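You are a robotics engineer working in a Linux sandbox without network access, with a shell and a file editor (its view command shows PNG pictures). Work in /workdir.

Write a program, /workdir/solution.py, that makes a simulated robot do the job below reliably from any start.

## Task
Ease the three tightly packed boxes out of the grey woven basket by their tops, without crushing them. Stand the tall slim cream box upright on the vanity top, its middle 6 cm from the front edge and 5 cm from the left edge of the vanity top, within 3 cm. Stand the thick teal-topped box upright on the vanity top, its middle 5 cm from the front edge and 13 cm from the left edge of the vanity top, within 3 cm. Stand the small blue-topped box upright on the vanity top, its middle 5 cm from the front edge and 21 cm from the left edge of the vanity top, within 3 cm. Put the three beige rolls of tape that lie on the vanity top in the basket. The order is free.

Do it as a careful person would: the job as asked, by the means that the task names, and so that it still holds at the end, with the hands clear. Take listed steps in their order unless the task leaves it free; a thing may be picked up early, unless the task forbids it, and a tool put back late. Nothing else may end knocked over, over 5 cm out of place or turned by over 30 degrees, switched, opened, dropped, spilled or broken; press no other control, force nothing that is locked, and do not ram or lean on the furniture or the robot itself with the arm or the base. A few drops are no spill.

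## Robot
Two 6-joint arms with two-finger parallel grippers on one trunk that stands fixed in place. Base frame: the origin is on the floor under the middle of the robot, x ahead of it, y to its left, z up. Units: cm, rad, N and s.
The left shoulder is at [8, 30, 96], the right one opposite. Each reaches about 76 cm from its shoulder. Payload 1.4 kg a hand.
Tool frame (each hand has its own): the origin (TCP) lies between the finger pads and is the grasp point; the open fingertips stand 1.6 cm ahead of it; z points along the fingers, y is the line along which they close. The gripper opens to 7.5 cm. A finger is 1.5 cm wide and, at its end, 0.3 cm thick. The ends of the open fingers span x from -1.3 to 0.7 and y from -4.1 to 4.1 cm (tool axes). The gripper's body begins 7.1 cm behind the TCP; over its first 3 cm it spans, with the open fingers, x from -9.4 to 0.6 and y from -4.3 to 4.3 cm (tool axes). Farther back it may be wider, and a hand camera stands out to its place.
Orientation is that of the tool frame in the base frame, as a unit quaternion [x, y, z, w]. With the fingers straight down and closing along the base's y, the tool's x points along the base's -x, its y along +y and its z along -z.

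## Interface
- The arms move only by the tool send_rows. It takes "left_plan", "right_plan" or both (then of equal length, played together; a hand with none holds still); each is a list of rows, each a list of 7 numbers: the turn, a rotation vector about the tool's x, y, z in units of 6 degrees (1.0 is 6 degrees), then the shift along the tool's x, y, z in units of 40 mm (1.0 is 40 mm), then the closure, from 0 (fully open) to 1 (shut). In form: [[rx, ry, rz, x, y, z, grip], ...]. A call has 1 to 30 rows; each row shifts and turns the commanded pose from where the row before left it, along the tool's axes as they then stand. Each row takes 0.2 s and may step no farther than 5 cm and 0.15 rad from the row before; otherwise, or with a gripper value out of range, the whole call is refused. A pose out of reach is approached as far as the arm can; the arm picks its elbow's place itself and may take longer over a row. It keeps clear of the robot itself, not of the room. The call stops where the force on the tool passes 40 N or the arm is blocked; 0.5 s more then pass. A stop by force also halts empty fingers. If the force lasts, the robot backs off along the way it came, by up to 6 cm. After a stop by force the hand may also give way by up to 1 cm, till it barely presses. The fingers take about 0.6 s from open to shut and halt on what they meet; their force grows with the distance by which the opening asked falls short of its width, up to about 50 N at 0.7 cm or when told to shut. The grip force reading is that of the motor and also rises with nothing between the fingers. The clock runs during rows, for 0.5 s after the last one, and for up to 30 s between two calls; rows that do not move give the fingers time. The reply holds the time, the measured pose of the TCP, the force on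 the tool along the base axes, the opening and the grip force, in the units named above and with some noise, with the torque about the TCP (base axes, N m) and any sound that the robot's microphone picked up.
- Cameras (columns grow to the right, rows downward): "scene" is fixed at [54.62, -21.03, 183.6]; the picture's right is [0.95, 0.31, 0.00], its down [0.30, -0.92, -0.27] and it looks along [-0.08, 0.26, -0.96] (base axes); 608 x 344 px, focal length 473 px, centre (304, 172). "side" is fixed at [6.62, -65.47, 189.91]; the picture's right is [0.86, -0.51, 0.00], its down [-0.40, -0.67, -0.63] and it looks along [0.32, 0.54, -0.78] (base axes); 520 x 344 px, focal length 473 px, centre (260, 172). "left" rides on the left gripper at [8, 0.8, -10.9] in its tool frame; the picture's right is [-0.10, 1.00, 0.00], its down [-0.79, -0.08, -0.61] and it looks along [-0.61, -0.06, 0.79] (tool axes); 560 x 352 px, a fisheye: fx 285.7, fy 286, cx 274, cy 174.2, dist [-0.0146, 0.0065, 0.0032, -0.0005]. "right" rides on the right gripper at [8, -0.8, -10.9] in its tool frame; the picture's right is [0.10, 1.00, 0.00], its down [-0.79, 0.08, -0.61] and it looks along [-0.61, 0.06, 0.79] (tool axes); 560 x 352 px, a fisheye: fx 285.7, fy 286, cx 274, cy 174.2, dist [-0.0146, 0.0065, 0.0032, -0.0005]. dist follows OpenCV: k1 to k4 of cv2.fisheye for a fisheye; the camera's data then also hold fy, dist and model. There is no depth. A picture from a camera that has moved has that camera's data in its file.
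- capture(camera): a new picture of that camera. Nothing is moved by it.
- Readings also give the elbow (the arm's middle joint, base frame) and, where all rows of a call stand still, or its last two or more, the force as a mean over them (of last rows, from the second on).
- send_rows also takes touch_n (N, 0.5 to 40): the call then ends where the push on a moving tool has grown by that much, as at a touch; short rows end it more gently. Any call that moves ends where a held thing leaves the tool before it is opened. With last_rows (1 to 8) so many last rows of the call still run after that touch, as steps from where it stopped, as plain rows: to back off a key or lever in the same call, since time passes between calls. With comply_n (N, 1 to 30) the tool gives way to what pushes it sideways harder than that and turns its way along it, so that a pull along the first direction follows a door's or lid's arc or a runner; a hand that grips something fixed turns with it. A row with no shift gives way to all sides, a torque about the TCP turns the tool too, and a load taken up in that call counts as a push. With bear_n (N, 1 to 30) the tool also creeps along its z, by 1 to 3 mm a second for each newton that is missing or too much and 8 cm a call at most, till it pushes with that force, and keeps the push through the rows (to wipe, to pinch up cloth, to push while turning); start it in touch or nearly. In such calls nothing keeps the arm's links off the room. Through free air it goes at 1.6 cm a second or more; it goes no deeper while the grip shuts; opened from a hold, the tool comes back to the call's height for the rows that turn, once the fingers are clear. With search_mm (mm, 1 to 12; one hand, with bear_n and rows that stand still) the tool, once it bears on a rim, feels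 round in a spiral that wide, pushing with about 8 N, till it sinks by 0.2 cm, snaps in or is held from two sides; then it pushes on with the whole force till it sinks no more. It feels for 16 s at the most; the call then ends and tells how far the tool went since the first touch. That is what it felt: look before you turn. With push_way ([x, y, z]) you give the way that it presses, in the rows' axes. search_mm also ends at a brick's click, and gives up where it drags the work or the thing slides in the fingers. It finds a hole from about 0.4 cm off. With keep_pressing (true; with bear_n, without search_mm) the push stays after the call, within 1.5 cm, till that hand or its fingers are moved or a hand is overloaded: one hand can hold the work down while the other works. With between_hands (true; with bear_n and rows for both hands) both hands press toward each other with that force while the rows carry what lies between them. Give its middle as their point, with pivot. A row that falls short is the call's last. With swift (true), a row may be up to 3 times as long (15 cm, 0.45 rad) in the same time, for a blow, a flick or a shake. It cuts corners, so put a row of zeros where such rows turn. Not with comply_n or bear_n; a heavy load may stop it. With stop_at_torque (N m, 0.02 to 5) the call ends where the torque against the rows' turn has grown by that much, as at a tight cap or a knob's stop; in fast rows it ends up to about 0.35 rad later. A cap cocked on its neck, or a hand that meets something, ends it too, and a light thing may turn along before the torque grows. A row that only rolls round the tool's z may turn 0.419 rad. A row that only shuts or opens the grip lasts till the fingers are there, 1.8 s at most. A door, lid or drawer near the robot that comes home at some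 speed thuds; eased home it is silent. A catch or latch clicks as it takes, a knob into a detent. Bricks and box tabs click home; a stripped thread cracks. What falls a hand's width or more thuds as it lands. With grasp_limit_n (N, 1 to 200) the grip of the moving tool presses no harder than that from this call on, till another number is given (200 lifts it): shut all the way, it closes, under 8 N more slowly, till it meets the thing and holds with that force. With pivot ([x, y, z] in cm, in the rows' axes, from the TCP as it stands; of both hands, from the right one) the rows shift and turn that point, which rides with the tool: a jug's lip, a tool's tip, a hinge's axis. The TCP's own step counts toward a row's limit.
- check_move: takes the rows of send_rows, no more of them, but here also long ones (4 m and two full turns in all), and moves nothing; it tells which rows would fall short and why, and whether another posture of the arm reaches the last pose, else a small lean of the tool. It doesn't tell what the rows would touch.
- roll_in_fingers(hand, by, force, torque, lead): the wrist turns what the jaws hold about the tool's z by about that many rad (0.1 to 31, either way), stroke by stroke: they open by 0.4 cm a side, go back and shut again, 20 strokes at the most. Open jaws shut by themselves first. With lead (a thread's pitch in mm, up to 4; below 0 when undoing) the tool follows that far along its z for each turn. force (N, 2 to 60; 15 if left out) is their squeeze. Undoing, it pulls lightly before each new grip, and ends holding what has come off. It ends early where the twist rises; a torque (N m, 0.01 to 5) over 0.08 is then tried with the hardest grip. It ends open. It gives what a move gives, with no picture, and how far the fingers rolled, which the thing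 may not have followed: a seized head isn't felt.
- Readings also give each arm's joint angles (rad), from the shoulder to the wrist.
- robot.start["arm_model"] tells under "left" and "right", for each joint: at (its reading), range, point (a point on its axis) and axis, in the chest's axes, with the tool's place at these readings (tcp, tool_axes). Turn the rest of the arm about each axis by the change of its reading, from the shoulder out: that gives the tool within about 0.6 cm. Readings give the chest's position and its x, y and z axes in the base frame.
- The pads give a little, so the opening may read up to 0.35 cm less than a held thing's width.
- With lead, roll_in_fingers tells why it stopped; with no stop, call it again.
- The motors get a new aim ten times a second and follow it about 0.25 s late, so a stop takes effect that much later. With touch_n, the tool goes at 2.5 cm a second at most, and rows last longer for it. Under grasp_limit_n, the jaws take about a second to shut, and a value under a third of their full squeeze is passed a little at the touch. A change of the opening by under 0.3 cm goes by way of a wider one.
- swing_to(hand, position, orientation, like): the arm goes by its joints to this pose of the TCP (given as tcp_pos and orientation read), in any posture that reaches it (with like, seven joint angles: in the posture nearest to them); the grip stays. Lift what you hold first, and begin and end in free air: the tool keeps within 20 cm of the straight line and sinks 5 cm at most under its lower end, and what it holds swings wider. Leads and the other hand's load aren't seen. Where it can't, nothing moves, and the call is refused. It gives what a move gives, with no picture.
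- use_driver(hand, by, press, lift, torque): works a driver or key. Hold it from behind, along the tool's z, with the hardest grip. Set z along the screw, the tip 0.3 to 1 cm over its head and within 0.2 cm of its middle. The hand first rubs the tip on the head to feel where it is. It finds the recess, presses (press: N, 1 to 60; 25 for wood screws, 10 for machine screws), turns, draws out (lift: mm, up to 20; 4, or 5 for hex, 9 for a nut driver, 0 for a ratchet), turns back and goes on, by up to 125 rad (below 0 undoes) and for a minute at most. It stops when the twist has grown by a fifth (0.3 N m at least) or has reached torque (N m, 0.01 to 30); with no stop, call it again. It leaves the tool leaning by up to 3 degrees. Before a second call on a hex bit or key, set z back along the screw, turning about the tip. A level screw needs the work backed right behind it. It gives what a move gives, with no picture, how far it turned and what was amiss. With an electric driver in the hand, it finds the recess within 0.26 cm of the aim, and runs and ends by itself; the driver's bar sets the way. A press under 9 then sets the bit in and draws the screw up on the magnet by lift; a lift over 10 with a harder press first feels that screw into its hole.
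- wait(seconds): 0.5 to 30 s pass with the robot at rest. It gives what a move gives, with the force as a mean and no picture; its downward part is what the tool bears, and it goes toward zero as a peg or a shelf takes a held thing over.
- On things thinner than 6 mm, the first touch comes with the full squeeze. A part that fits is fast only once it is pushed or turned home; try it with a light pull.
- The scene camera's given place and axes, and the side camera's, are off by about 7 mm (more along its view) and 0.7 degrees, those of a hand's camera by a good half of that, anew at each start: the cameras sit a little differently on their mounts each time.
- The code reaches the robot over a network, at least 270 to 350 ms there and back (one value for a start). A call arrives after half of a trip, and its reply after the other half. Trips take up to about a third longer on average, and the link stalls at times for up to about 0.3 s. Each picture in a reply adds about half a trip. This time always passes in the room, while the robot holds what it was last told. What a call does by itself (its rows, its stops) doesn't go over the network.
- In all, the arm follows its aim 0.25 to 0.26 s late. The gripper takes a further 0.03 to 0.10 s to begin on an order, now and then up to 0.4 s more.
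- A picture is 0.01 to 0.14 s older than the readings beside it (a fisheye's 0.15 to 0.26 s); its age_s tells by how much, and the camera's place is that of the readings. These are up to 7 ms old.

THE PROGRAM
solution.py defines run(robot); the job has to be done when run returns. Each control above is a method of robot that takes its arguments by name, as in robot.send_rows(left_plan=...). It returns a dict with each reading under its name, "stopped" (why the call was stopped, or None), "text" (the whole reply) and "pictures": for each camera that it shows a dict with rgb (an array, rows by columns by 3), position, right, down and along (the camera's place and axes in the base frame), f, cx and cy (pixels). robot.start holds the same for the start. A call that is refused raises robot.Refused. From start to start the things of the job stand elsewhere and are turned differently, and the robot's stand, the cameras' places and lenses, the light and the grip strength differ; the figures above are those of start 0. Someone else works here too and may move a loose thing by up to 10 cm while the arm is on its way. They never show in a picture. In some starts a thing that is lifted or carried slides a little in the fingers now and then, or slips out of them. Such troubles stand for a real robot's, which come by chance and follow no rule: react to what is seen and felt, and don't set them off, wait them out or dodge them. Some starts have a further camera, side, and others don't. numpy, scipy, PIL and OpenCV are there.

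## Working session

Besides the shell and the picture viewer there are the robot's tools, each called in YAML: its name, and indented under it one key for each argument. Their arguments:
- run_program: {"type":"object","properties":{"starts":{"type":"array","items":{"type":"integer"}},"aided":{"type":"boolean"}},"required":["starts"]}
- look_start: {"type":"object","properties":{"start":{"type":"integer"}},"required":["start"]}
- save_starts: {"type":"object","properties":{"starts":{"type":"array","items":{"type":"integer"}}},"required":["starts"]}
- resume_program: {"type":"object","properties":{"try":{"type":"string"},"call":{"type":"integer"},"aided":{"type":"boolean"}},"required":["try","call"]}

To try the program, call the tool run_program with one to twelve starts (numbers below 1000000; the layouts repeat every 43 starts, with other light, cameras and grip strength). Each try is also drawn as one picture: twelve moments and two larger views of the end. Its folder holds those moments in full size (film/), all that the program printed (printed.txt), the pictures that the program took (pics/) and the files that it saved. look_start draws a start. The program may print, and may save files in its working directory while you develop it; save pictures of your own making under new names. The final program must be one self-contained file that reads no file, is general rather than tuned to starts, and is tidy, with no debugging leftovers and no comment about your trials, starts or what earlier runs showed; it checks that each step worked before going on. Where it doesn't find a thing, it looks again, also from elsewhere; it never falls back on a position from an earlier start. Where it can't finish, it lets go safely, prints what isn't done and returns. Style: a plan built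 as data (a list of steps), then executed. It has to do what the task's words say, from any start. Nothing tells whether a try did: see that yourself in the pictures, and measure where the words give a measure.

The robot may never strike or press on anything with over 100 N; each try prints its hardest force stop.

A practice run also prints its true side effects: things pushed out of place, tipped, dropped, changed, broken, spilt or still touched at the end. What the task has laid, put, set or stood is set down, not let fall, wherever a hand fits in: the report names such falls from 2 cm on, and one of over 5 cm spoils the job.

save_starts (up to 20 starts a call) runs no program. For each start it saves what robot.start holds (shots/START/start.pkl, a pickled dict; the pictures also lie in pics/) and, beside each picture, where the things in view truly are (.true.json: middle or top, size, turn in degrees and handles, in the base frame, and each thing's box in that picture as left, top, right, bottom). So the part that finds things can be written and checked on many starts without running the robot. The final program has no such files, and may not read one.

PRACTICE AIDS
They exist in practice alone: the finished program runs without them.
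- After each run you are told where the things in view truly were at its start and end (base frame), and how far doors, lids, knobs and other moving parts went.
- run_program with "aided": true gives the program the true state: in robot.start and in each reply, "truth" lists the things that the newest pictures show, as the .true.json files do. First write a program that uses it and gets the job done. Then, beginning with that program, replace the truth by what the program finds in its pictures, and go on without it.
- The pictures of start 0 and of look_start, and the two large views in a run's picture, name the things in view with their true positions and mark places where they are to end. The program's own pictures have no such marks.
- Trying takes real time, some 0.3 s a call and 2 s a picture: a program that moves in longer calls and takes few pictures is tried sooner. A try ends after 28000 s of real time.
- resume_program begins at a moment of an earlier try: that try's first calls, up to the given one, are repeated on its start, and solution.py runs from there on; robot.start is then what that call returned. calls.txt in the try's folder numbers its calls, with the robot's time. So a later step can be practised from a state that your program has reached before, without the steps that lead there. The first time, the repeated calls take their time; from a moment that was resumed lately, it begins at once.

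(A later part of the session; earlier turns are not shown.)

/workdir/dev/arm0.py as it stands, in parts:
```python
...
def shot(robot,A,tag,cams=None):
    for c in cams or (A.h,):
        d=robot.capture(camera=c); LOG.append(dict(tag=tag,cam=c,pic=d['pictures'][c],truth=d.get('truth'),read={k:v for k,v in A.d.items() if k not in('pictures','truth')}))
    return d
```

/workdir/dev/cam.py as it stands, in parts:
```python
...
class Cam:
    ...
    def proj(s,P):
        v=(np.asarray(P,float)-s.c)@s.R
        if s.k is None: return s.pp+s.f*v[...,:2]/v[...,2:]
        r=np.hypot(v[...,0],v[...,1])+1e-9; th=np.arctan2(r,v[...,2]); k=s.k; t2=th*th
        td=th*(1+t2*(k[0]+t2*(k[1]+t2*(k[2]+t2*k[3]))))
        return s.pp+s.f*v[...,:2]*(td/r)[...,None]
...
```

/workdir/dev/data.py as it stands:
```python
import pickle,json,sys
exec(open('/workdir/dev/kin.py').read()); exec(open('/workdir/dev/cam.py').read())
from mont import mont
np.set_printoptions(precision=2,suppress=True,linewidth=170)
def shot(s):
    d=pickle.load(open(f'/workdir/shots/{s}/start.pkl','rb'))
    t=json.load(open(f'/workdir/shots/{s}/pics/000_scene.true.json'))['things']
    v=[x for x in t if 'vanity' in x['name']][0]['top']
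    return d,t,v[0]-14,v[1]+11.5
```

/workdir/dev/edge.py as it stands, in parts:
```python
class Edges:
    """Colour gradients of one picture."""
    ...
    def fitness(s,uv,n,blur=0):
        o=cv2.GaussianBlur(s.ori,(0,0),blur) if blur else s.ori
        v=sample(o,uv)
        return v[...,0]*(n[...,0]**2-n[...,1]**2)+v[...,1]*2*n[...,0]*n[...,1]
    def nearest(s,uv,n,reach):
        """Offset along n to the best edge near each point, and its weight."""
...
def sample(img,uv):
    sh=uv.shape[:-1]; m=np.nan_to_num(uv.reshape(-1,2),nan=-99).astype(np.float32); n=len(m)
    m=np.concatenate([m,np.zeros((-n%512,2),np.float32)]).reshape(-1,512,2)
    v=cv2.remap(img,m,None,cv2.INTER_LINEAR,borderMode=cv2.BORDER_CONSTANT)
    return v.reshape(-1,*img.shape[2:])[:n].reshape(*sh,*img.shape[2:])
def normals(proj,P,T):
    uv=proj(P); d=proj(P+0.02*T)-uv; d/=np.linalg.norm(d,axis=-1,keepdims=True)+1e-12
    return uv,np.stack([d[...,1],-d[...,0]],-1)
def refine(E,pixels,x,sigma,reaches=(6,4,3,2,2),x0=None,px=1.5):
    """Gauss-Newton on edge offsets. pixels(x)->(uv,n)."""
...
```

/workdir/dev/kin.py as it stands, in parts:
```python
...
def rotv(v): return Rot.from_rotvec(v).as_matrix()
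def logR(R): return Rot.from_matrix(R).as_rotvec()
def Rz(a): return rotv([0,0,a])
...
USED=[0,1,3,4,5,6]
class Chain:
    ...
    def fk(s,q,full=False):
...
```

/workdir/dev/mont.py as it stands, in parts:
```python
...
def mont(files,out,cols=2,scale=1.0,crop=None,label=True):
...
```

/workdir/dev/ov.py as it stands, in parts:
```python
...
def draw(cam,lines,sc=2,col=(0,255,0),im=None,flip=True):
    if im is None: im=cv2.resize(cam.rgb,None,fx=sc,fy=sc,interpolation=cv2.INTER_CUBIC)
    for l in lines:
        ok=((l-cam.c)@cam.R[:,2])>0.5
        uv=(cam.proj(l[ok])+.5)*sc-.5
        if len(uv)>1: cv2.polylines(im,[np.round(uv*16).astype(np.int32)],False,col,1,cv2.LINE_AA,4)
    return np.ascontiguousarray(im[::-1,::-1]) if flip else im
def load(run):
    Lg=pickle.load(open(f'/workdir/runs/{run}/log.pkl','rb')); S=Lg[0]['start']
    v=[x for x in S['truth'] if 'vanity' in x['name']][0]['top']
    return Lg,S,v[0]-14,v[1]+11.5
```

```bash
cd /workdir/dev; cat > mod.py <<'E'
MOUNT_P=np.array([8,0.8,-10.91])
_al=np.array([-0.6092,-0.0600,0.7908]); _rt=np.array([-0.0982,0.9952,0]); 
_u,_,_vt=np.linalg.svd(np.array([_rt,np.cross(_al,_rt),_al]).T); MOUNT_R=_u@_vt
FINGER=[np.array(l) for l in ([[-4.07, 3.75, -3.23], [-2.8, 3.75, -1.04], [-1.73, 3.75, 0.7], [-0.74, 3.75, 1.8], [-0.18, 3.75, 1.86]],
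[[0.73, 3.91, 1.01], [0.74, 4.35, -1.41], [0.65, 5.94, -5.0], [0.53, 6.05, -6.95]],
[[-4.65, -3.75, -4.44], [-2.93, -3.75, -1.9], [-1.58, -3.75, 0.07], [-0.41, -3.75, 1.36], [0.47, -3.75, 1.39]],
[[0.74, -4.0, 0.97], [0.81, -4.37, -1.47], [0.89, -5.99, -5.58], [0.82, -6.05, -6.19]],
[[0.66, 2.48, -6.4], [0.67, 0.44, -6.4]])]
def along(a,b,step):
    a,b=np.array(a,float),np.array(b,float); d=np.linalg.norm(b-a); m=max(2,int(d/step))
    return a+((np.arange(m)+.5)/m)[:,None]*(b-a),np.tile((b-a)/d,(m,1))
def join(parts): return tuple(np.concatenate(p) for p in zip(*parts))
def tool_cam(pic,x):
    c=Cam(pic); c.c=MOUNT_P+x[:3]; c.R=rotv(x[3:])@MOUNT_R; return c
def fit_mount(pic):
    P,T=join([along(a,b,0.2) for l in FINGER for a,b in zip(l[:-1],l[1:])]); E=Edges(pic['rgb'])
    c0=tool_cam(pic,np.zeros(6)); uv,n=normals(c0.proj,P,T)
    g=np.stack(np.meshgrid(np.arange(-1.3,1.31,.1),np.arange(-1,1.01,.1),np.arange(-1.4,1.41,.2)),-1).reshape(-1,3)
    sc=E.fitness(c0.proj(P[::2][None]-g[:,None]),n[::2],1.0).mean(1)
    x,w,C,r=refine(E,lambda x:normals(tool_cam(pic,x).proj,P,T),np.r_[g[sc.argmax()],0,0,0],[.4,.4,.4,.005,.005,.005],(4,3,2,2),px=1)
    return x,w.mean()
def hand_mask(tc,gap,grow=4):
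    m=np.zeros(tc.rgb.shape[:2],np.uint8); d=np.array([0,(7.5-gap)/2,0])
    polys=[np.r_[[[-5.5,3.75,-5.6]],FINGER[0],FINGER[1],[[-4,6.05,-7.6],[-7,4,-9]]]-d,
           np.r_[[[-5.5,-3.75,-5.6]],FINGER[2],FINGER[3],[[.8,-6.05,-7],[-4,-6.05,-7.6],[-7,-4,-9]]]+d,
           np.array([[.66,6,-6.4],[.66,.1,-6.4],[-5,.1,-7.5],[-5,6,-7.5]])-d,
           np.array([[-1.4,4.4,-7.1],[-1.4,-4.4,-7.1],[-1.4,-4.4,-9.5],[-6,-4.4,-12],[-6,4.4,-12],[-1.4,4.4,-9.5]])]
    for p in polys:
        q=np.concatenate([np.linspace(a,b,6) for a,b in zip(p,np.roll(p,-1,0))])
        cv2.fillPoly(m,[np.round(tc.proj(q)).astype(np.int32)],1)
    v,u=np.mgrid[:m.shape[0],:m.shape[1]]
    m[(np.hypot(u-tc.pp[0],v-tc.pp[1])>300)]=1
    return cv2.dilate(m,np.ones((2*grow+1,)*2,np.uint8))
class Thing:
    def __init__(s,name,kind,size,pos,yaw=0.):
        s.name,s.kind,s.size,s.pos,s.R=name,kind,np.array(size,float),np.array(pos,float),Rz(yaw)
    def slabs(s):
        h=s.size/2
        if s.kind!='basket': return [(-h,h)]
        w=0.4; out=[(-h,np.array([h[0],h[1],w-h[2]]))]
        for ax in (0,1):
            lo,hi=-h.copy(),h.copy(); hi[ax]=w-h[ax]; out.append((lo,hi))
            lo,hi=-h.copy(),h.copy(); lo[ax]=h[ax]-w; out.append((lo,hi))
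        return out
    def hides(s,eye,P,grow=-0.03):
        o=(eye-s.pos)@s.R; d=(P-eye)@s.R; d=np.where(np.abs(d)<1e-9,1e-9,d); end=1-0.15/np.linalg.norm(d,axis=1)
        out=np.zeros(len(P),bool)
        for lo,hi in s.slabs():
            t0,t1=(lo-grow-o)/d,(hi+grow-o)/d; near,far=np.minimum(t0,t1).max(1),np.maximum(t0,t1).min(1)
            if s.kind=='roll':
                a=(d[:,:2]**2).sum(1); b=d[:,:2]@o[:2]; D=b*b-a*(o[:2]@o[:2]-(hi[0]+grow)**2); r=np.sqrt(np.maximum(D,0))
                near,far=np.maximum(near,(-b-r)/a),np.where(D>0,np.minimum(far,(-b+r)/a),-1)
            out|=(near<far)&(near<end)&(far>0)
        return out
    def outline(s,eye,step):
        h=s.size/2; parts=[]
        if s.kind=='roll':
            for r,z in ((h[0],h[2]),(HOLE,h[2]),(h[0],-h[2])):
                a=np.linspace(0,2*np.pi,max(12,int(6.3*r/step)),endpoint=False); c,n=np.cos(a),np.sin(a)
                parts.append((np.c_[r*c,r*n,z+0*a],np.c_[-n,c,0*a]))
            o=(eye-s.pos)@s.R; a0=np.arctan2(o[1],o[0]); da=np.arccos(min(1,h[0]/np.hypot(o[0],o[1])))
            for a in (a0-da,a0+da):
                c=h[0]*np.array([np.cos(a),np.sin(a)]); parts.append(along([*c,-h[2]+.2],[*c,h[2]-.2],step))
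        else:
            if s.kind=='basket': h=h-[INSET,INSET,0]
            for ax in range(3):
                for u in (-1,1):
                    for v in (-1,1):
                        a=np.roll([-1,u,v],ax)*h; b=a.copy(); b[ax]=h[ax]-.15; a[ax]+=.15; parts.append(along(a,b,step))
        P,T=join(parts)
        ok=~s.hides(eye,P@s.R.T+s.pos,-0.03 if s.kind!='basket' else -INSET-.03)
        return P[ok],T[ok]
HOLE=1.25; INSET=0.1
def seen(cam,things,target,mask=None,px=4):
    step=px*np.linalg.norm(target.pos-cam.c)/cam.f[0]
    P,T=target.outline(cam.c,step); W=P@target.R.T+target.pos
    ok=(W-cam.c)@cam.R[:,2]>1
    for t in things:
        if t is not target: ok&=~t.hides(cam.c,W,0.0 if t.kind!='basket' else -INSET)
    uv=cam.proj(W); h,w=cam.rgb.shape[:2]
    ok&=(uv>3).all(1)&(uv<[w-4,h-4]).all(1)
    if mask is not None: ok&=sample(mask,uv)==0
    return P[ok],T[ok]
E
cat > an1.py <<'E'
from ov import *
exec(open('edge.py').read()); exec(open('mod.py').read())
def things_of(truth):
    out=[]
    for x in truth:
        n=x['name']; kind='box' if n.endswith('box') else 'basket' if 'basket' in n else 'roll' if 'roll' in n else None
        if kind:
            sz=list(x['size']); yaw=x['yaw']
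            if kind=='basket': sz=[sz[1],sz[0],sz[2]]; yaw+=90
            out.append(Thing(n,kind,sz,x['centre'],np.radians(yaw)))
    return out
def readpose(pic):
    c=Cam(pic); R=c.R@MOUNT_R.T; return c.c-R@MOUNT_P,R
def fitpose(pic,things,mount,gap=7.5,x=None):
    p,R=readpose(pic); tc=tool_cam(pic,mount); mask=hand_mask(tc,gap); E=Edges(pic['rgb'])
    def cam(x):
        c=Cam(pic); Rt=rotv(x[3:])@R; c.c=p+x[:3]+Rt@tc.c; c.R=Rt@tc.R; return c
    def pts(x):
        c=cam(x); o=[]
        for t in things:
            P,T=seen(c,things,t,mask); o.append((P@t.R.T+t.pos,T@t.R.T))
        return join(o)
    x=np.zeros(6) if x is None else x.copy()
    best=(-1,None)
    P,T=pts(x); P,T=P[::2],T[::2]
    for dz in (-1.5,0,1.5):
      for roll in (-4,-2,0,2,4):
        c=cam(x); y=x.copy(); y[3:]+=np.radians(roll)*c.R[:,2]; y[:3]+=dz*c.R[:,2]; y[:3]+=(cam(x).c-cam(y).c)+dz*c.R[:,2]
        c=cam(y); g=np.stack(np.meshgrid(*[np.arange(-7,7.01,.4)]*2),-1).reshape(-1,2)
        Ws=np.radians(g)@c.R[:,:2].T; Rs=Rot.from_rotvec(Ws).as_matrix()
        uv,n=normals(c.proj,P,T); UV=c.proj(np.einsum('pi,gij->gpj',P-c.c,Rs)+c.c)
        f=E.fitness(UV,n,1.2)*(sample(mask,UV)==0); sc=f.mean(1); k=sc.argmax()
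        if sc[k]>best[0]:
            z=y.copy(); z[3:]=logR(Rs[k]@rotv(y[3:])); z[:3]+=c.c-cam(z).c; best=(sc[k],z)
    x=best[1]
    for reach in ((5,4,3),(3,2,2)):
        P,T=pts(x)
        x,w,C,r=refine(E,lambda x:normals(cam(x).proj,P,T),x,[1,1,1,.06,.06,.06],reach)
    return x,w,C,cam(x),P,mask,best[0]
if __name__=='__main__':
  out={}
  for s in (4,12,24,8,1,30):
    Lg,S,F,L=load(f'010_start{s}'); th=things_of(S['truth']); ims=[]
    mount,q=fit_mount(Lg[3]['pic'])
    for k,e in enumerate(Lg[1:10]):
        x,w,C,c,P,mask,sc=fitpose(e['pic'],th,mount)
        print(s,k,x[:3],np.degrees(x[3:]),'sd',np.sqrt(np.diag(C))[:3],np.degrees(np.sqrt(np.diag(C)))[3:],len(w),w.mean().round(2),sc.round(2))
        out[s,k]=(x,C,e['read'],readpose(e['pic']),w.mean())
        im=c.rgb.copy(); im[mask>0]//=2; im[mask>0,2]+=50
        for (u,v),ww in zip(c.proj(P),w): im[int(round(v)),int(round(u))]=(0,255,0) if ww>.3 else (255,0,0)
        ims.append(np.ascontiguousarray(im[::-1,::-1]))
    mont(ims,f'/tmp/m{s}.png',3)
  pickle.dump(out,open('an1.pkl','wb'))
E
time python an1.py
```

```text
4 0 [ 0.15  0.88 -0.47] [ 2.41  0.72 -0.23] sd [0.14 0.3  0.32] [0.29 0.57 0.56] 315 0.47 0.44
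4 1 [ 0.17  0.77 -0.79] [ 1.59  0.91 -1.1 ] sd [0.12 0.13 0.18] [0.24 0.46 0.39] 352 0.51 0.54
4 2 [-0.12  0.42 -0.49] [ 1.75  1.5  -0.64] sd [0.07 0.05 0.07] [0.14 0.29 0.22] 565 0.48 0.55
4 3 [ 0.01  0.65 -0.69] [ 1.85  1.59 -0.19] sd [0.08 0.04 0.05] [0.13 0.29 0.23] 405 0.44 0.53
4 4 [-0.19  0.36 -0.85] [ 1.47  1.45 -0.27] sd [0.07 0.05 0.07] [0.15 0.28 0.23] 410 0.48 0.49
4 5 [ 0.2   0.79 -0.85] [ 2.57  1.15 -0.19] sd [0.04 0.05 0.04] [0.12 0.22 0.26] 542 0.49 0.46
4 6 [ 0.24  1.   -0.63] [ 2.2   1.09 -0.26] sd [0.04 0.06 0.06] [0.15 0.31 0.24] 371 0.48 0.36
4 7 [ 0.37  1.02 -0.8 ] [ 2.53  0.9  -0.22] sd [0.05 0.04 0.06] [0.13 0.24 0.17] 600 0.4 0.34
4 8 [ 0.17  0.73 -0.61] [ 2.81  1.1  -0.06] sd [0.08 0.14 0.14] [0.2  0.38 0.33] 485 0.44 0.52
12 0 [ 0.08  0.64 -0.39] [1.14 0.85 1.47] sd [0.14 0.3  0.3 ] [0.32 0.53 0.55] 335 0.47 0.46
12 1 [-0.27  0.32 -0.53] [0.98 1.24 1.65] sd [0.14 0.15 0.17] [0.27 0.44 0.48] 363 0.5 0.56
12 2 [-0.24  0.19 -0.77] [0.35 0.98 0.91] sd [0.08 0.06 0.07] [0.15 0.29 0.28] 451 0.45 0.49
12 3 [ 0.13  0.49 -0.91] [0.15 1.34 0.26] sd [0.09 0.05 0.05] [0.15 0.32 0.35] 295 0.44 0.51
12 4 [-0.28  0.2  -0.74] [-0.19  1.41  0.95] sd [0.08 0.05 0.07] [0.16 0.28 0.24] 403 0.47 0.54
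12 5 [ 0.09  0.56 -0.76] [0.73 1.3  0.95] sd [0.04 0.04 0.04] [0.13 0.22 0.21] 549 0.5 0.48
12 6 [ 0.18  0.75 -0.79] [0.95 1.41 1.25] sd [0.05 0.06 0.05] [0.15 0.26 0.26] 406 0.48 0.45
12 7 [ 0.24  0.78 -1.03] [1.13 1.46 0.77] sd [0.07 0.05 0.04] [0.11 0.2  0.19] 602 0.43 0.41
12 8 [-0.09  0.21 -0.58] [1.06 0.71 1.  ] sd [0.08 0.13 0.14] [0.2  0.37 0.31] 480 0.43 0.51
24 0 [-1.02 -0.65  0.21] [-4.45  0.63  1.36] sd [0.12 0.26 0.29] [0.27 0.51 0.45] 354 0.54 0.55
24 1 [-0.76 -0.42  0.27] [-4.37 -0.07  0.12] sd [0.14 0.16 0.17] [0.28 0.46 0.46] 314 0.58 0.59
24 2 [-0.96 -0.4   0.14] [-4.54 -1.1  -0.52] sd [0.09 0.07 0.08] [0.15 0.33 0.31] 357 0.47 0.42
24 3 [-0.74 -0.06  0.37] [-3.99 -1.08 -1.06] sd [0.09 0.05 0.05] [0.24 0.31 0.52] 198 0.59 0.6
24 4 [-0.89 -0.28  0.51] [-4.19 -1.45 -0.64] sd [0.07 0.05 0.06] [0.14 0.25 0.22] 449 0.54 0.5
24 5 [-0.83 -0.29  0.33] [-4.28  0.19 -0.41] sd [0.04 0.04 0.04] [0.12 0.2  0.2 ] 516 0.55 0.4
24 6 [-0.77 -0.2   0.32] [-4.11  0.55  0.25] sd [0.05 0.05 0.05] [0.13 0.26 0.19] 436 0.54 0.47
24 7 [-0.8  -0.06  0.34] [-3.87  0.52 -0.75] sd [0.07 0.04 0.04] [0.11 0.19 0.19] 549 0.48 0.44
24 8 [-0.88 -0.96 -0.13] [-4.33  0.51  1.17] sd [0.1  0.15 0.18] [0.17 0.44 0.33] 387 0.46 0.5
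8 0 [-0.42  0.21 -0.16] [-1.04  0.84 -1.93] sd [0.15 0.33 0.32] [0.31 0.57 0.59] 332 0.44 0.46
8 1 [-0.26  0.17 -0.13] [-1.04 -0.02 -2.44] sd [0.19 0.19 0.19] [0.32 0.52 0.6 ] 316 0.45 0.44
8 2 [-0.35  0.16  0.02] [-1.13  0.48 -2.37] sd [0.08 0.05 0.07] [0.15 0.3  0.22] 577 0.43 0.39
8 3 [-0.13  0.41 -0.1 ] [-0.34  1.05 -2.39] sd [0.08 0.05 0.06] [0.17 0.33 0.33] 359 0.35 0.39
8 4 [-0.48  0.24 -0.06] [-0.06 -0.05 -2.33] sd [0.08 0.05 0.07] [0.16 0.31 0.24] 420 0.42 0.4
8 5 [-0.19  0.36 -0.2 ] [ 0.35  0.64 -2.5 ] sd [0.04 0.05 0.04] [0.14 0.24 0.24] 569 0.42 0.38
8 6 [-0.13  0.48 -0.14] [-0.81  0.6  -1.92] sd [0.04 0.06 0.06] [0.16 0.31 0.23] 384 0.42 0.39
8 7 [-0.05  0.51 -0.22] [-0.54  0.75 -2.  ] sd [0.05 0.04 0.06] [0.17 0.26 0.18] 569 0.33 0.3
8 8 [-0.5   0.02 -0.24] [-0.03  1.46 -2.04] sd [0.08 0.15 0.15] [0.22 0.4  0.36] 461 0.41 0.41
1 0 [-0.48  0.23 -0.2 ] [-1.7   1.71  1.38] sd [0.12 0.27 0.3 ] [0.28 0.53 0.46] 360 0.48 0.48
1 1 [-0.35  0.33 -0.34] [-2.11  1.32  0.11] sd [0.17 0.18 0.18] [0.32 0.49 0.58] 314 0.49 0.56
1 2 [-0.36  0.24 -0.22] [-2.26  1.18  0.1 ] sd [0.08 0.05 0.07] [0.15 0.3  0.22] 542 0.46 0.49
1 3 [-0.12  0.46 -0.32] [-1.87  1.52  0.06] sd [0.08 0.04 0.06] [0.19 0.37 0.28] 375 0.38 0.49
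1 4 [-0.47  0.28 -0.27] [-2.26  0.62 -0.72] sd [0.07 0.05 0.06] [0.15 0.26 0.24] 444 0.45 0.43
1 5 [-0.11  0.58 -0.44] [-1.67  1.32 -0.61] sd [0.04 0.05 0.04] [0.13 0.22 0.23] 525 0.49 0.42
1 6 [-0.09  0.71 -0.32] [-1.76  1.63  0.74] sd [0.04 0.05 0.06] [0.15 0.3  0.22] 384 0.47 0.43
1 7 [-0.05  0.75 -0.47] [-1.34  2.11  0.19] sd [0.06 0.04 0.05] [0.15 0.24 0.18] 576 0.39 0.4
1 8 [-0.35  0.02 -0.47] [-1.59  1.7   0.39] sd [0.08 0.13 0.15] [0.19 0.39 0.3 ] 511 0.38 0.48
30 0 [ 0.1   0.45 -0.43] [2.63 0.85 3.03] sd [0.1  0.24 0.28] [0.26 0.48 0.44] 364 0.51 0.47
30 1 [ 0.02  0.38 -0.75] [1.97 1.8  2.42] sd [0.13 0.16 0.16] [0.24 0.43 0.52] 344 0.58 0.58
30 2 [-0.1   0.06 -0.75] [1.6  1.95 2.47] sd [0.06 0.04 0.05] [0.12 0.23 0.17] 608 0.52 0.46
30 3 [-0.18  0.39 -1.02] [1.23 0.95 2.02] sd [0.06 0.05 0.04] [0.18 0.28 0.46] 337 0.49 0.55
30 4 [-0.01 -0.   -1.06] [0.15 2.2  2.54] sd [0.07 0.05 0.06] [0.15 0.25 0.25] 433 0.48 0.48
30 5 [ 0.16  0.46 -0.8 ] [1.44 1.85 2.64] sd [0.03 0.04 0.03] [0.12 0.19 0.19] 570 0.54 0.53
30 6 [ 0.13  0.64 -0.6 ] [2.51 1.49 2.66] sd [0.04 0.04 0.05] [0.15 0.25 0.21] 390 0.56 0.47
30 7 [ 0.25  0.73 -0.77] [2.58 1.49 2.66] sd [0.05 0.03 0.05] [0.13 0.19 0.16] 576 0.5 0.48
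30 8 [ 0.1   0.22 -0.44] [2.13 0.82 2.36] sd [0.07 0.12 0.14] [0.17 0.35 0.27] 499 0.48 0.57
real	0m44.976s
user	0m44.636s
sys	0m1.412s
```

View /tmp/m4.png

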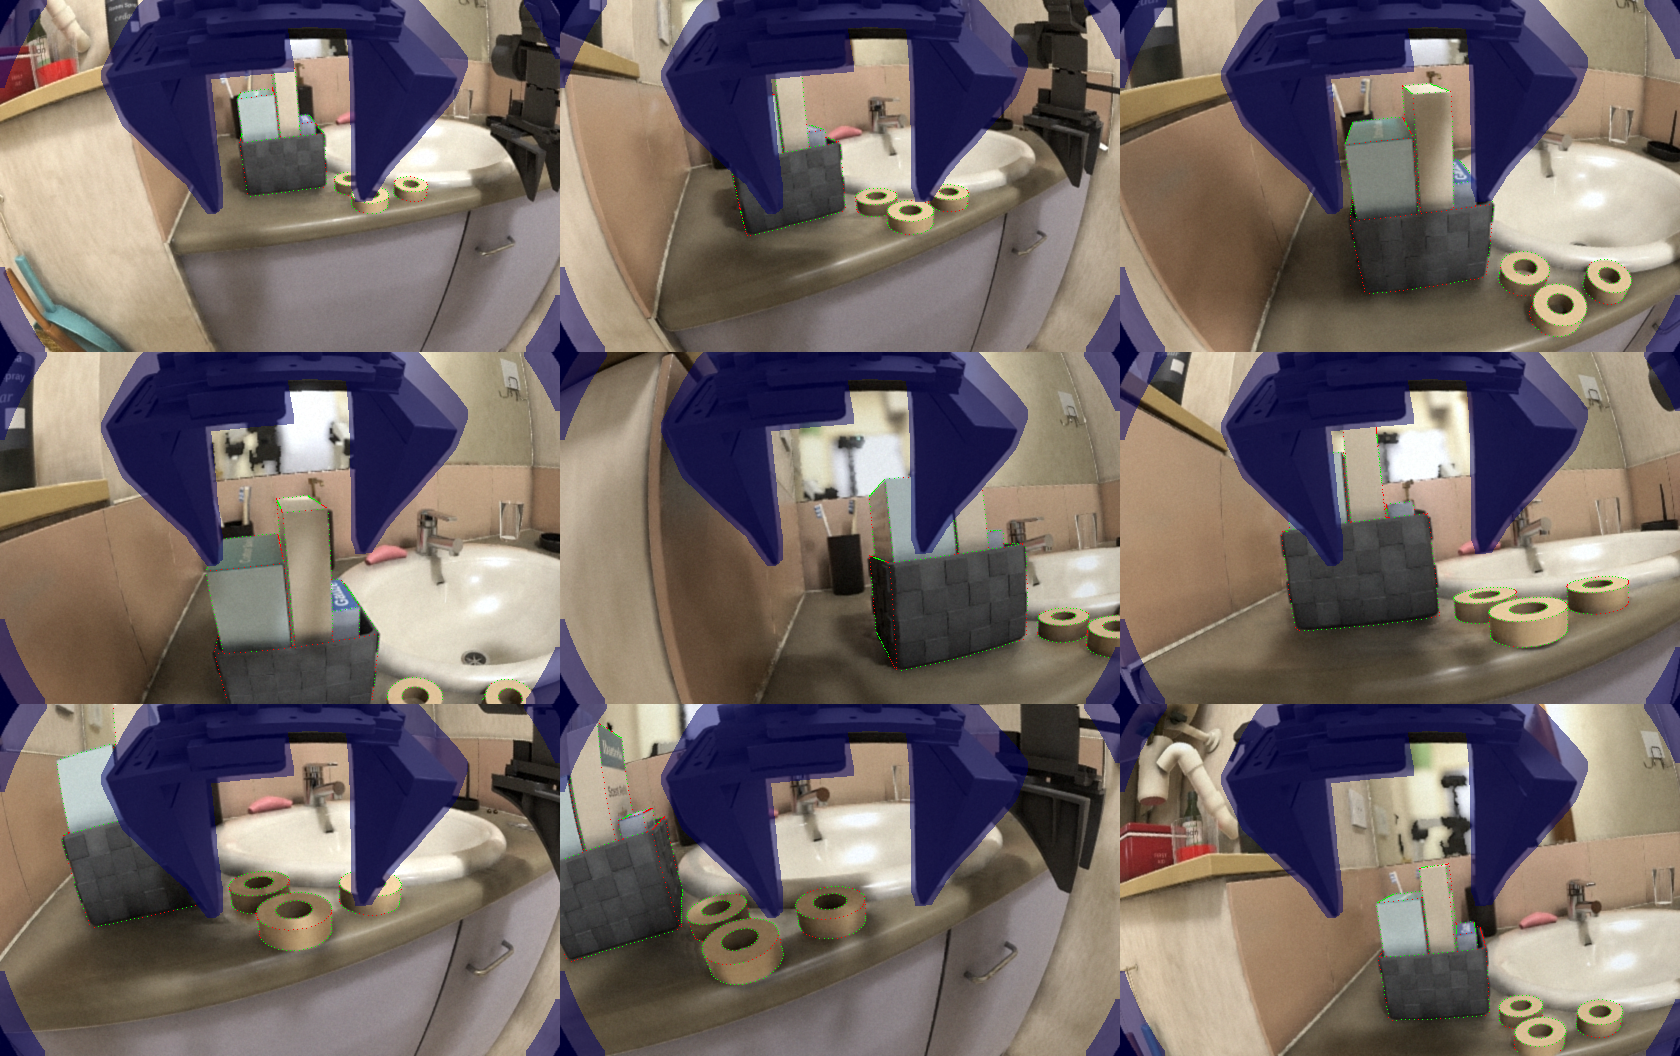

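```bash
cd /workdir/dev; cat > an2.py <<'E'
from an1 import *
D=pickle.load(open('an1.pkl','rb'))
names=['bk top x','bk top y','bk bot x','bk bot y','bk z','bk z0','roll r','hole','roll z','cream x','cream y','cream z','teal x','teal y','teal z','gauze x','gauze y','gauze z']
def shape(t,P,a):
    P=P.copy(); h=t.size/2
    if t.kind=='basket':
        u=(P[:,2]/h[2]+1)/2
        P[:,0]*=1+(a[0]*u+a[2]*(1-u))/h[0]; P[:,1]*=1+(a[1]*u+a[3]*(1-u))/h[1]; P[:,2]+=a[4]*u+a[5]*(1-u)
    elif t.kind=='roll':
        r=np.hypot(P[:,0],P[:,1]); P[:,:2]*=(1+np.where(r>2,a[6],a[7])/r)[:,None]; P[:,2]+=a[8]*(P[:,2]/h[2]+1)/2
    else:
        k={'sce':9,'cot':12,'gau':15}[t.name[:3]]; P[:,0]*=1+a[k]/h[0]; P[:,1]*=1+a[k+1]/h[1]; P[:,2]+=a[k+2]*(P[:,2]/h[2]+1)/2
    return P
a=np.zeros(18); views=[]
for s in (4,12,24,8,1,30):
    Lg,S,F,L=load(f'010_start{s}'); th=things_of(S['truth']); mount,q=fit_mount(Lg[3]['pic'])
    for k,e in enumerate(Lg[1:10]):
        pic=e['pic']; tc=tool_cam(pic,mount); views.append(dict(key=(s,k),pic=pic,tc=tc,mask=hand_mask(tc,7.5),E=Edges(pic['rgb']),x=D[s,k][0],th=th))
def cam(v,x):
    p,R=readpose(v['pic']); c=Cam(v['pic']); Rt=rotv(x[3:])@R; c.c=p+x[:3]+Rt@v['tc'].c; c.R=Rt@v['tc'].R; return c
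for reach in (5,4,4,3,3,2,2):
    H=np.eye(18); b=-a.copy(); keep=[]
    for v in views:
        c=cam(v,v['x']); S_=[seen(c,v['th'],t,v['mask']) for t in v['th']]; T=np.concatenate([T@t.R.T for t,(P,T) in zip(v['th'],S_)])
        W=lambda a:np.concatenate([shape(t,P,a)@t.R.T+t.pos for t,(P,T) in zip(v['th'],S_)])
        P=W(a); uv,n=normals(c.proj,P,T); off,w=v['E'].nearest(uv,n,reach); w=w/(1+(off/(.4*reach))**2)
        Ja=np.stack([((c.proj(W(a+1e-3*e))-uv)*n).sum(1)*1e3 for e in np.eye(18)],1)
        Jx=np.stack([((cam(v,v['x']+1e-4*e).proj(P)-uv)*n).sum(1)*1e4 for e in np.eye(6)],1)
        A=np.linalg.inv(Jx.T@(Jx*w[:,None])+np.eye(6)); B=Jx.T@(Ja*w[:,None]); gx=Jx.T@(w*off)
        H+=Ja.T@(Ja*w[:,None])-B.T@A@B; b+=Ja.T@(w*off)-B.T@A@gx; keep.append((A,B,gx)); v['C']=A; v['q']=np.mean(np.abs(off[w>.2])<.7)
    da=np.linalg.solve(H,b); a+=da
    for v,(A,B,gx) in zip(views,keep): v['x']=v['x']+A@(gx-B@da)
    print(reach,a,np.mean([v['q'] for v in views]))
print(dict(zip(names,a.round(2).tolist())))
for v in views: D[v['key']]=(v['x'],v['C'])+D[v['key']][2:]
pickle.dump(D,open('an2.pkl','wb'))
# joint offset model
Rall=[]
for s in (4,12,24,8,1,30):
    Lg,S,F,L=load(f'010_start{s}'); ch=Chain(S['arm_model']['left'],np.array([0,0,96.])); Js=[];Y=[]
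    for k in range(9):
        q=np.array(D[s,k][2]['left_joint angles'])[USED]; p,R,pts,ax=ch.fk(q,True)
        Js.append(np.r_[np.cross(ax,p-pts).T,ax.T]); Y.append(D[s,k][0])
    w=np.tile([1/.1]*3+[1/.005]*3,9); J=np.concatenate(Js); y=np.concatenate(Y)
    dq=np.linalg.lstsq(J*w[:,None],y*w,rcond=None)[0]; r=(y-J@dq).reshape(9,6); r[:,3:]*=57.3
    y=np.array(Y); y[:,3:]*=57.3
    print(s,'dq',np.degrees(dq),'res',r.std(0),r.mean(0),'const',y.std(0))
    print(np.degrees([np.linalg.solve(Js[k],Y[k]) for k in range(9)]).T) if s in(4,24) else 0
E
time python an2.py
```

```text
5 [-0.01  0.01 -0.1   0.02 -0.02  0.01 -0.02 -0.03 -0.01  0.06 -0.01 -0.04  0.14 -0.05 -0.06  0.03  0.01 -0.02] 0.8043184221374889
4 [-0.04  0.02 -0.14  0.02 -0.03 -0.   -0.02 -0.04 -0.01  0.09 -0.02 -0.05  0.16 -0.07 -0.07  0.04  0.02 -0.03] 0.853297546029104
4 [-0.06  0.03 -0.15  0.03 -0.03 -0.   -0.02 -0.04 -0.01  0.1  -0.02 -0.05  0.18 -0.08 -0.07  0.04  0.02 -0.03] 0.8617055852382469
3 [-0.07  0.04 -0.16  0.03 -0.03 -0.01 -0.02 -0.04 -0.01  0.11 -0.02 -0.05  0.18 -0.08 -0.07  0.05  0.02 -0.03] 0.8810609822916006
3 [-0.07  0.04 -0.16  0.03 -0.04 -0.01 -0.02 -0.04 -0.01  0.11 -0.02 -0.05  0.18 -0.08 -0.07  0.05  0.02 -0.03] 0.8845959462476424
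2 [-0.07  0.05 -0.16  0.02 -0.03 -0.01 -0.02 -0.04 -0.01  0.12 -0.02 -0.05  0.18 -0.09 -0.07  0.05  0.02 -0.02] 0.91962876148776
2 [-0.07  0.05 -0.16  0.02 -0.03 -0.01 -0.02 -0.04 -0.01  0.12 -0.03 -0.05  0.18 -0.09 -0.07  0.05  0.02 -0.02] 0.9209144280584778
{'bk top x': -0.07, 'bk top y': 0.05, 'bk bot x': -0.16, 'bk bot y': 0.02, 'bk z': -0.03, 'bk z0': -0.01, 'roll r': -0.02, 'hole': -0.04, 'roll z': -0.01, 'cream x': 0.12, 'cream y': -0.03, 'cream z': -0.05, 'teal x': 0.18, 'teal y': -0.09, 'teal z': -0.07, 'gauze x': 0.05, 'gauze y': 0.02, 'gauze z': -0.02}
4 dq [-0.63  0.93 -0.28  1.07  0.23 -1.5 ] res [0.09 0.27 0.1  0.21 0.13 0.27] [ 0.07 -0.01 -0.   -0.01  0.01 -0.03] const [0.15 0.26 0.13 0.38 0.33 0.34]
[[-1.33 -0.99 -0.32 -0.57  0.1  -0.65 -0.82 -0.77 -0.83]
 [ 0.48  0.85  1.72  1.21  1.12  1.2   1.11  1.23  0.69]
 [ 0.44  0.29 -2.   -0.97 -0.48 -0.47 -0.85 -0.92  0.25]
 [ 0.49  0.25  2.21  1.55  1.18  0.96  1.64  1.71  0.55]
 [ 0.24 -0.43  0.06  0.    0.63  0.29  0.33  0.48  0.27]
 [-2.28 -2.18 -1.44 -1.32 -0.83 -1.57 -1.39 -1.38 -1.89]]
12 dq [-0.37  1.   -0.84  1.56  0.28  0.71] res [0.14 0.23 0.05 0.2  0.09 0.27] [ 0.02 -0.    0.    0.01 -0.04 -0.05] const [0.17 0.25 0.19 0.41 0.22 0.31]
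24 dq [-0.01 -3.24  5.24 -3.82 -2.36  2.19] res [0.18 0.28 0.29 0.22 0.32 0.34] [-0.1   0.07 -0.02 -0.19 -0.26 -0.03] const [0.04 0.21 0.18 0.2  0.75 0.64]
[[-0.02  0.    0.02 -0.26  0.02  0.04 -0.07 -0.06  0.59]
 [-3.35 -3.41 -5.53 -6.19 -3.28 -3.34 -4.38 -4.9  -1.6 ]
 [ 4.44  5.23  9.77 11.4   4.8   5.45  8.02  9.56  2.4 ]
 [-3.55 -4.34 -6.75 -7.99 -3.99 -3.83 -5.45 -6.78 -0.94]
 [-2.86 -2.49 -2.62 -2.52 -2.17 -2.39 -2.18 -2.18 -2.  ]
 [ 2.    1.82  1.74  1.72  1.91  2.31  2.37  1.91  4.18]]
8 dq [-0.87 -0.75  1.24 -0.62 -2.53 -2.18] res [0.11 0.14 0.15 0.12 0.13 0.29] [-0.03  0.03 -0.   -0.11 -0.12 -0.04] const [0.13 0.15 0.09 0.51 0.43 0.29]
1 dq [-1.13 -0.61  1.24 -0.15 -2.56  0.73] res [0.08 0.19 0.13 0.11 0.19 0.26] [-0.03  0.02  0.   -0.06 -0.11 -0.03] const [0.13 0.23 0.1  0.24 0.35 0.57]
30 dq [ 0.25  1.97 -2.24  2.71  2.56  1.58] res [0.15 0.26 0.14 0.18 0.27 0.19] [ 0.07 -0.03  0.01  0.07  0.13  0.02] const [0.13 0.29 0.21 0.72 0.43 0.19]
real	0m7.571s
user	0m7.197s
sys	0m0.506s
```

```bash
cd /workdir/dev; cat > an3.py <<'E'
from an1 import *
D=pickle.load(open('an2.pkl','rb'))
def vcam(s,k):
    Lg,S,F,L=load(f'010_start{s}'); pic=Lg[k+1]['pic']; mount,q=fit_mount(Lg[3]['pic']); tc=tool_cam(pic,mount); x=D[s,k][0]
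    p,R=readpose(pic); c=Cam(pic); Rt=rotv(x[3:])@R; c.c=p+x[:3]+Rt@tc.c; c.R=Rt@tc.R; return c,F,L
def scam(pic,th):
    E=Edges(pic['rgb']); c0=Cam(pic)
    def cam(x):
        c=Cam(pic); c.c=c0.c+x[:3]; c.R=rotv(x[3:])@c0.R; return c
    P,T=join([(lambda P,T:(P@t.R.T+t.pos,T@t.R.T))(*seen(c0,th,t,None,2.5)) for t in th])
    uv,n=normals(c0.proj,P,T); g=np.stack(np.meshgrid(*[np.arange(-4,4.01,.2)]*2,[0]),-1).reshape(-1,3)
    sc=E.fitness(c0.proj(P[None]-g[:,None]),n,.8).mean(1); x=np.r_[g[sc.argmax()],0,0,0]
    x,w,C,r=refine(E,lambda x:normals(cam(x).proj,P,T),x,[1,1,1.5,.012,.012,.012],(3,2,2,1.5))
    return cam(x),x,w.mean()
def rect(c,F,L,z,xr=(-6,36),yr=(8,-62),k=12):
    X,Y=np.meshgrid(np.arange(xr[1],xr[0],-1/k),np.arange(yr[0],yr[1],-1/k),indexing='ij')
    im=cv2.remap(c.rgb,c.proj(np.dstack([X+F,Y+L,z+0*X])).astype(np.float32),None,cv2.INTER_CUBIC)
    return im,lambda x,y:np.stack([(yr[0]-np.asarray(y,float))*k,(xr[1]-np.asarray(x,float))*k],-1)
if __name__=='__main__':
  ims=[]
  for s in (4,12):
    d,t,F,L=shot(s); c,x,q=scam(d['pictures']['scene'],things_of(t)); print(c.c-[F,L,0],x,q)
    for cc in (c,vcam(s,2)[0]):
        im,px=rect(cc,F,L,85)
        for x in range(-5,36,5):
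            for y in range(5,-62,-5): cv2.circle(im,tuple(px(x,y).astype(int)),2,(255,0,0) if x*y else (0,0,255),-1)
        a=np.linspace(0,6.3,120); 
        for u in px(25+22*np.cos(a),-48+24.5*np.sin(a)): cv2.circle(im,tuple(u.astype(int)),1,(0,255,0),-1)
        ims.append(im)
  mont(ims,'/tmp/m.png',2)
E
python an3.py
```

```text
[-15.74 -52.79 177.4 ] [ 0.23 -0.88  0.13 -0.01 -0.01  0.  ] 0.5524341493959231
[-27.35 -20.93 184.86] [ 0.25  1.03  0.8   0.01 -0.   -0.  ] 0.5718475002907802
```

View /tmp/m.png

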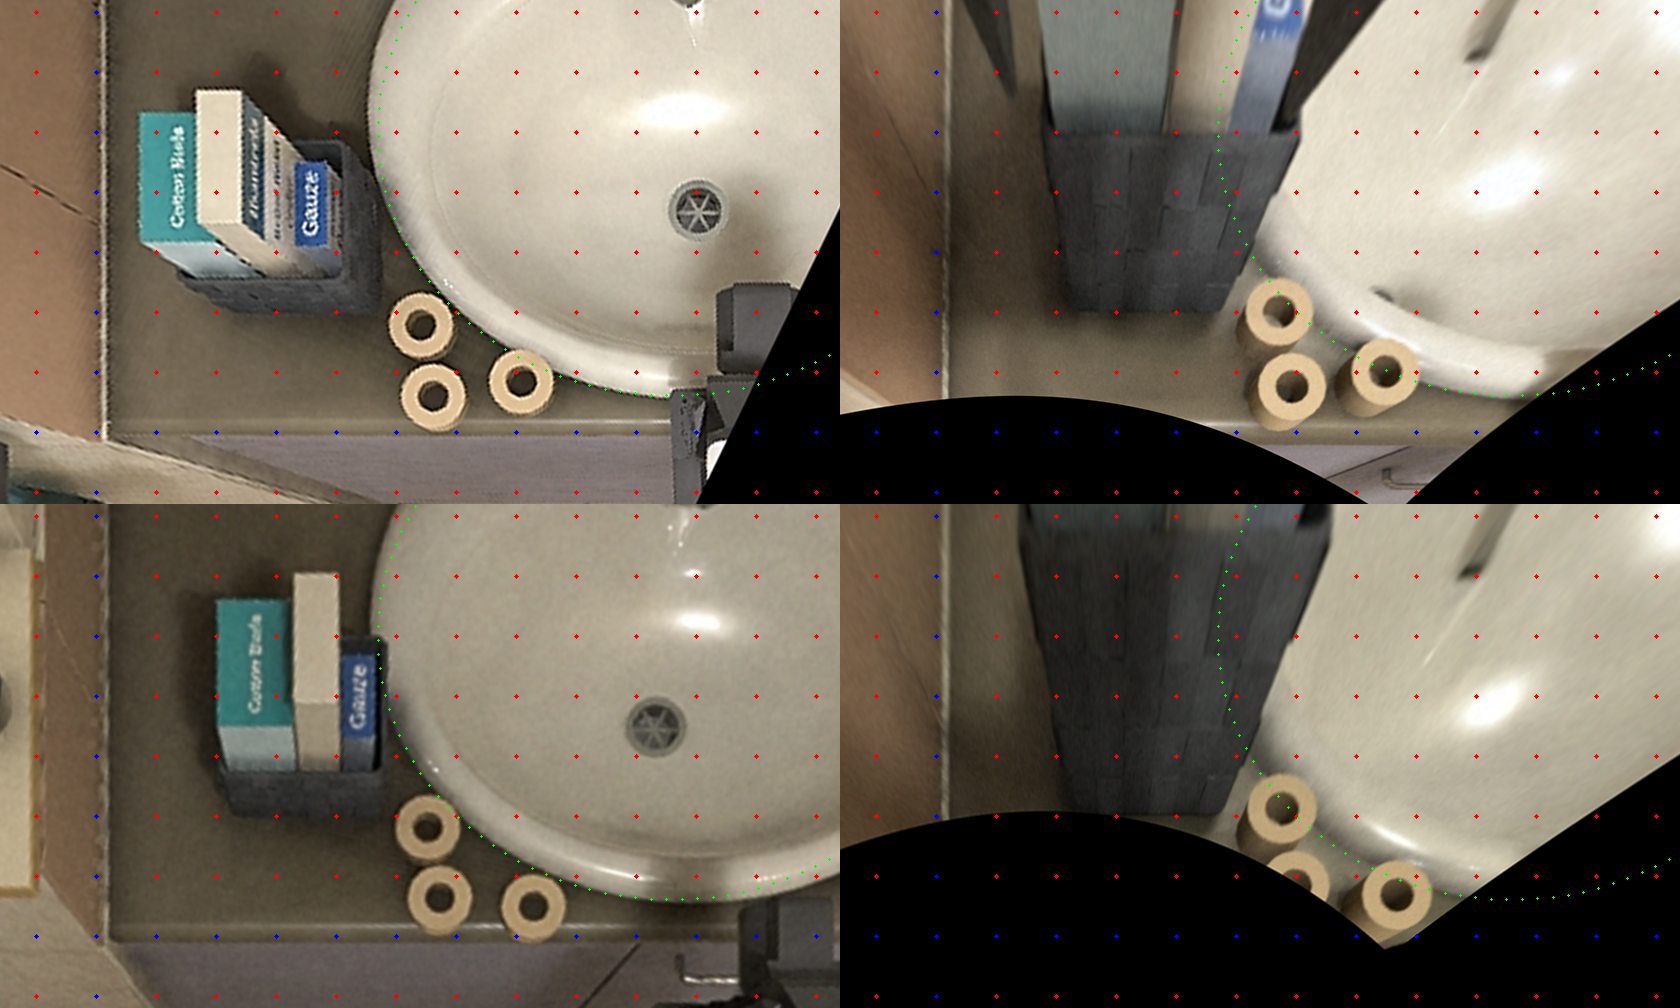

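```bash
cd /workdir/dev; cat > /tmp/v5.py <<'E'
import sys,os; sys.path.insert(0,'/workdir/dev'); os.chdir('/workdir/dev')
from an3 import *
ims=[]
for s,k in ((4,6),(12,7),(12,1),(4,8)):
    c,F,L=vcam(s,k); a=np.linspace(0,6.3,200); im=None
    def el(ins,z): return np.c_[F+26.5+(23.5-ins)*np.cos(a),L-49+(26-ins)*np.sin(a),z+0*a]
    im=draw(c,[el(0,85)],3,(0,255,0),flip=False); draw(c,[el(2,87)],3,(255,0,0),im,False)
    im=draw(c,[np.linspace([F,L,z],[F,L-90,z],60) for z in (85,82)],3,(0,0,255),im)
    ims.append(im[350:950,700:1540] if k!=8 else im[456:1056,840:1680])
mont(ims,'/tmp/m.png',2)
E
python /tmp/v5.py
```

```text
(no output)
```

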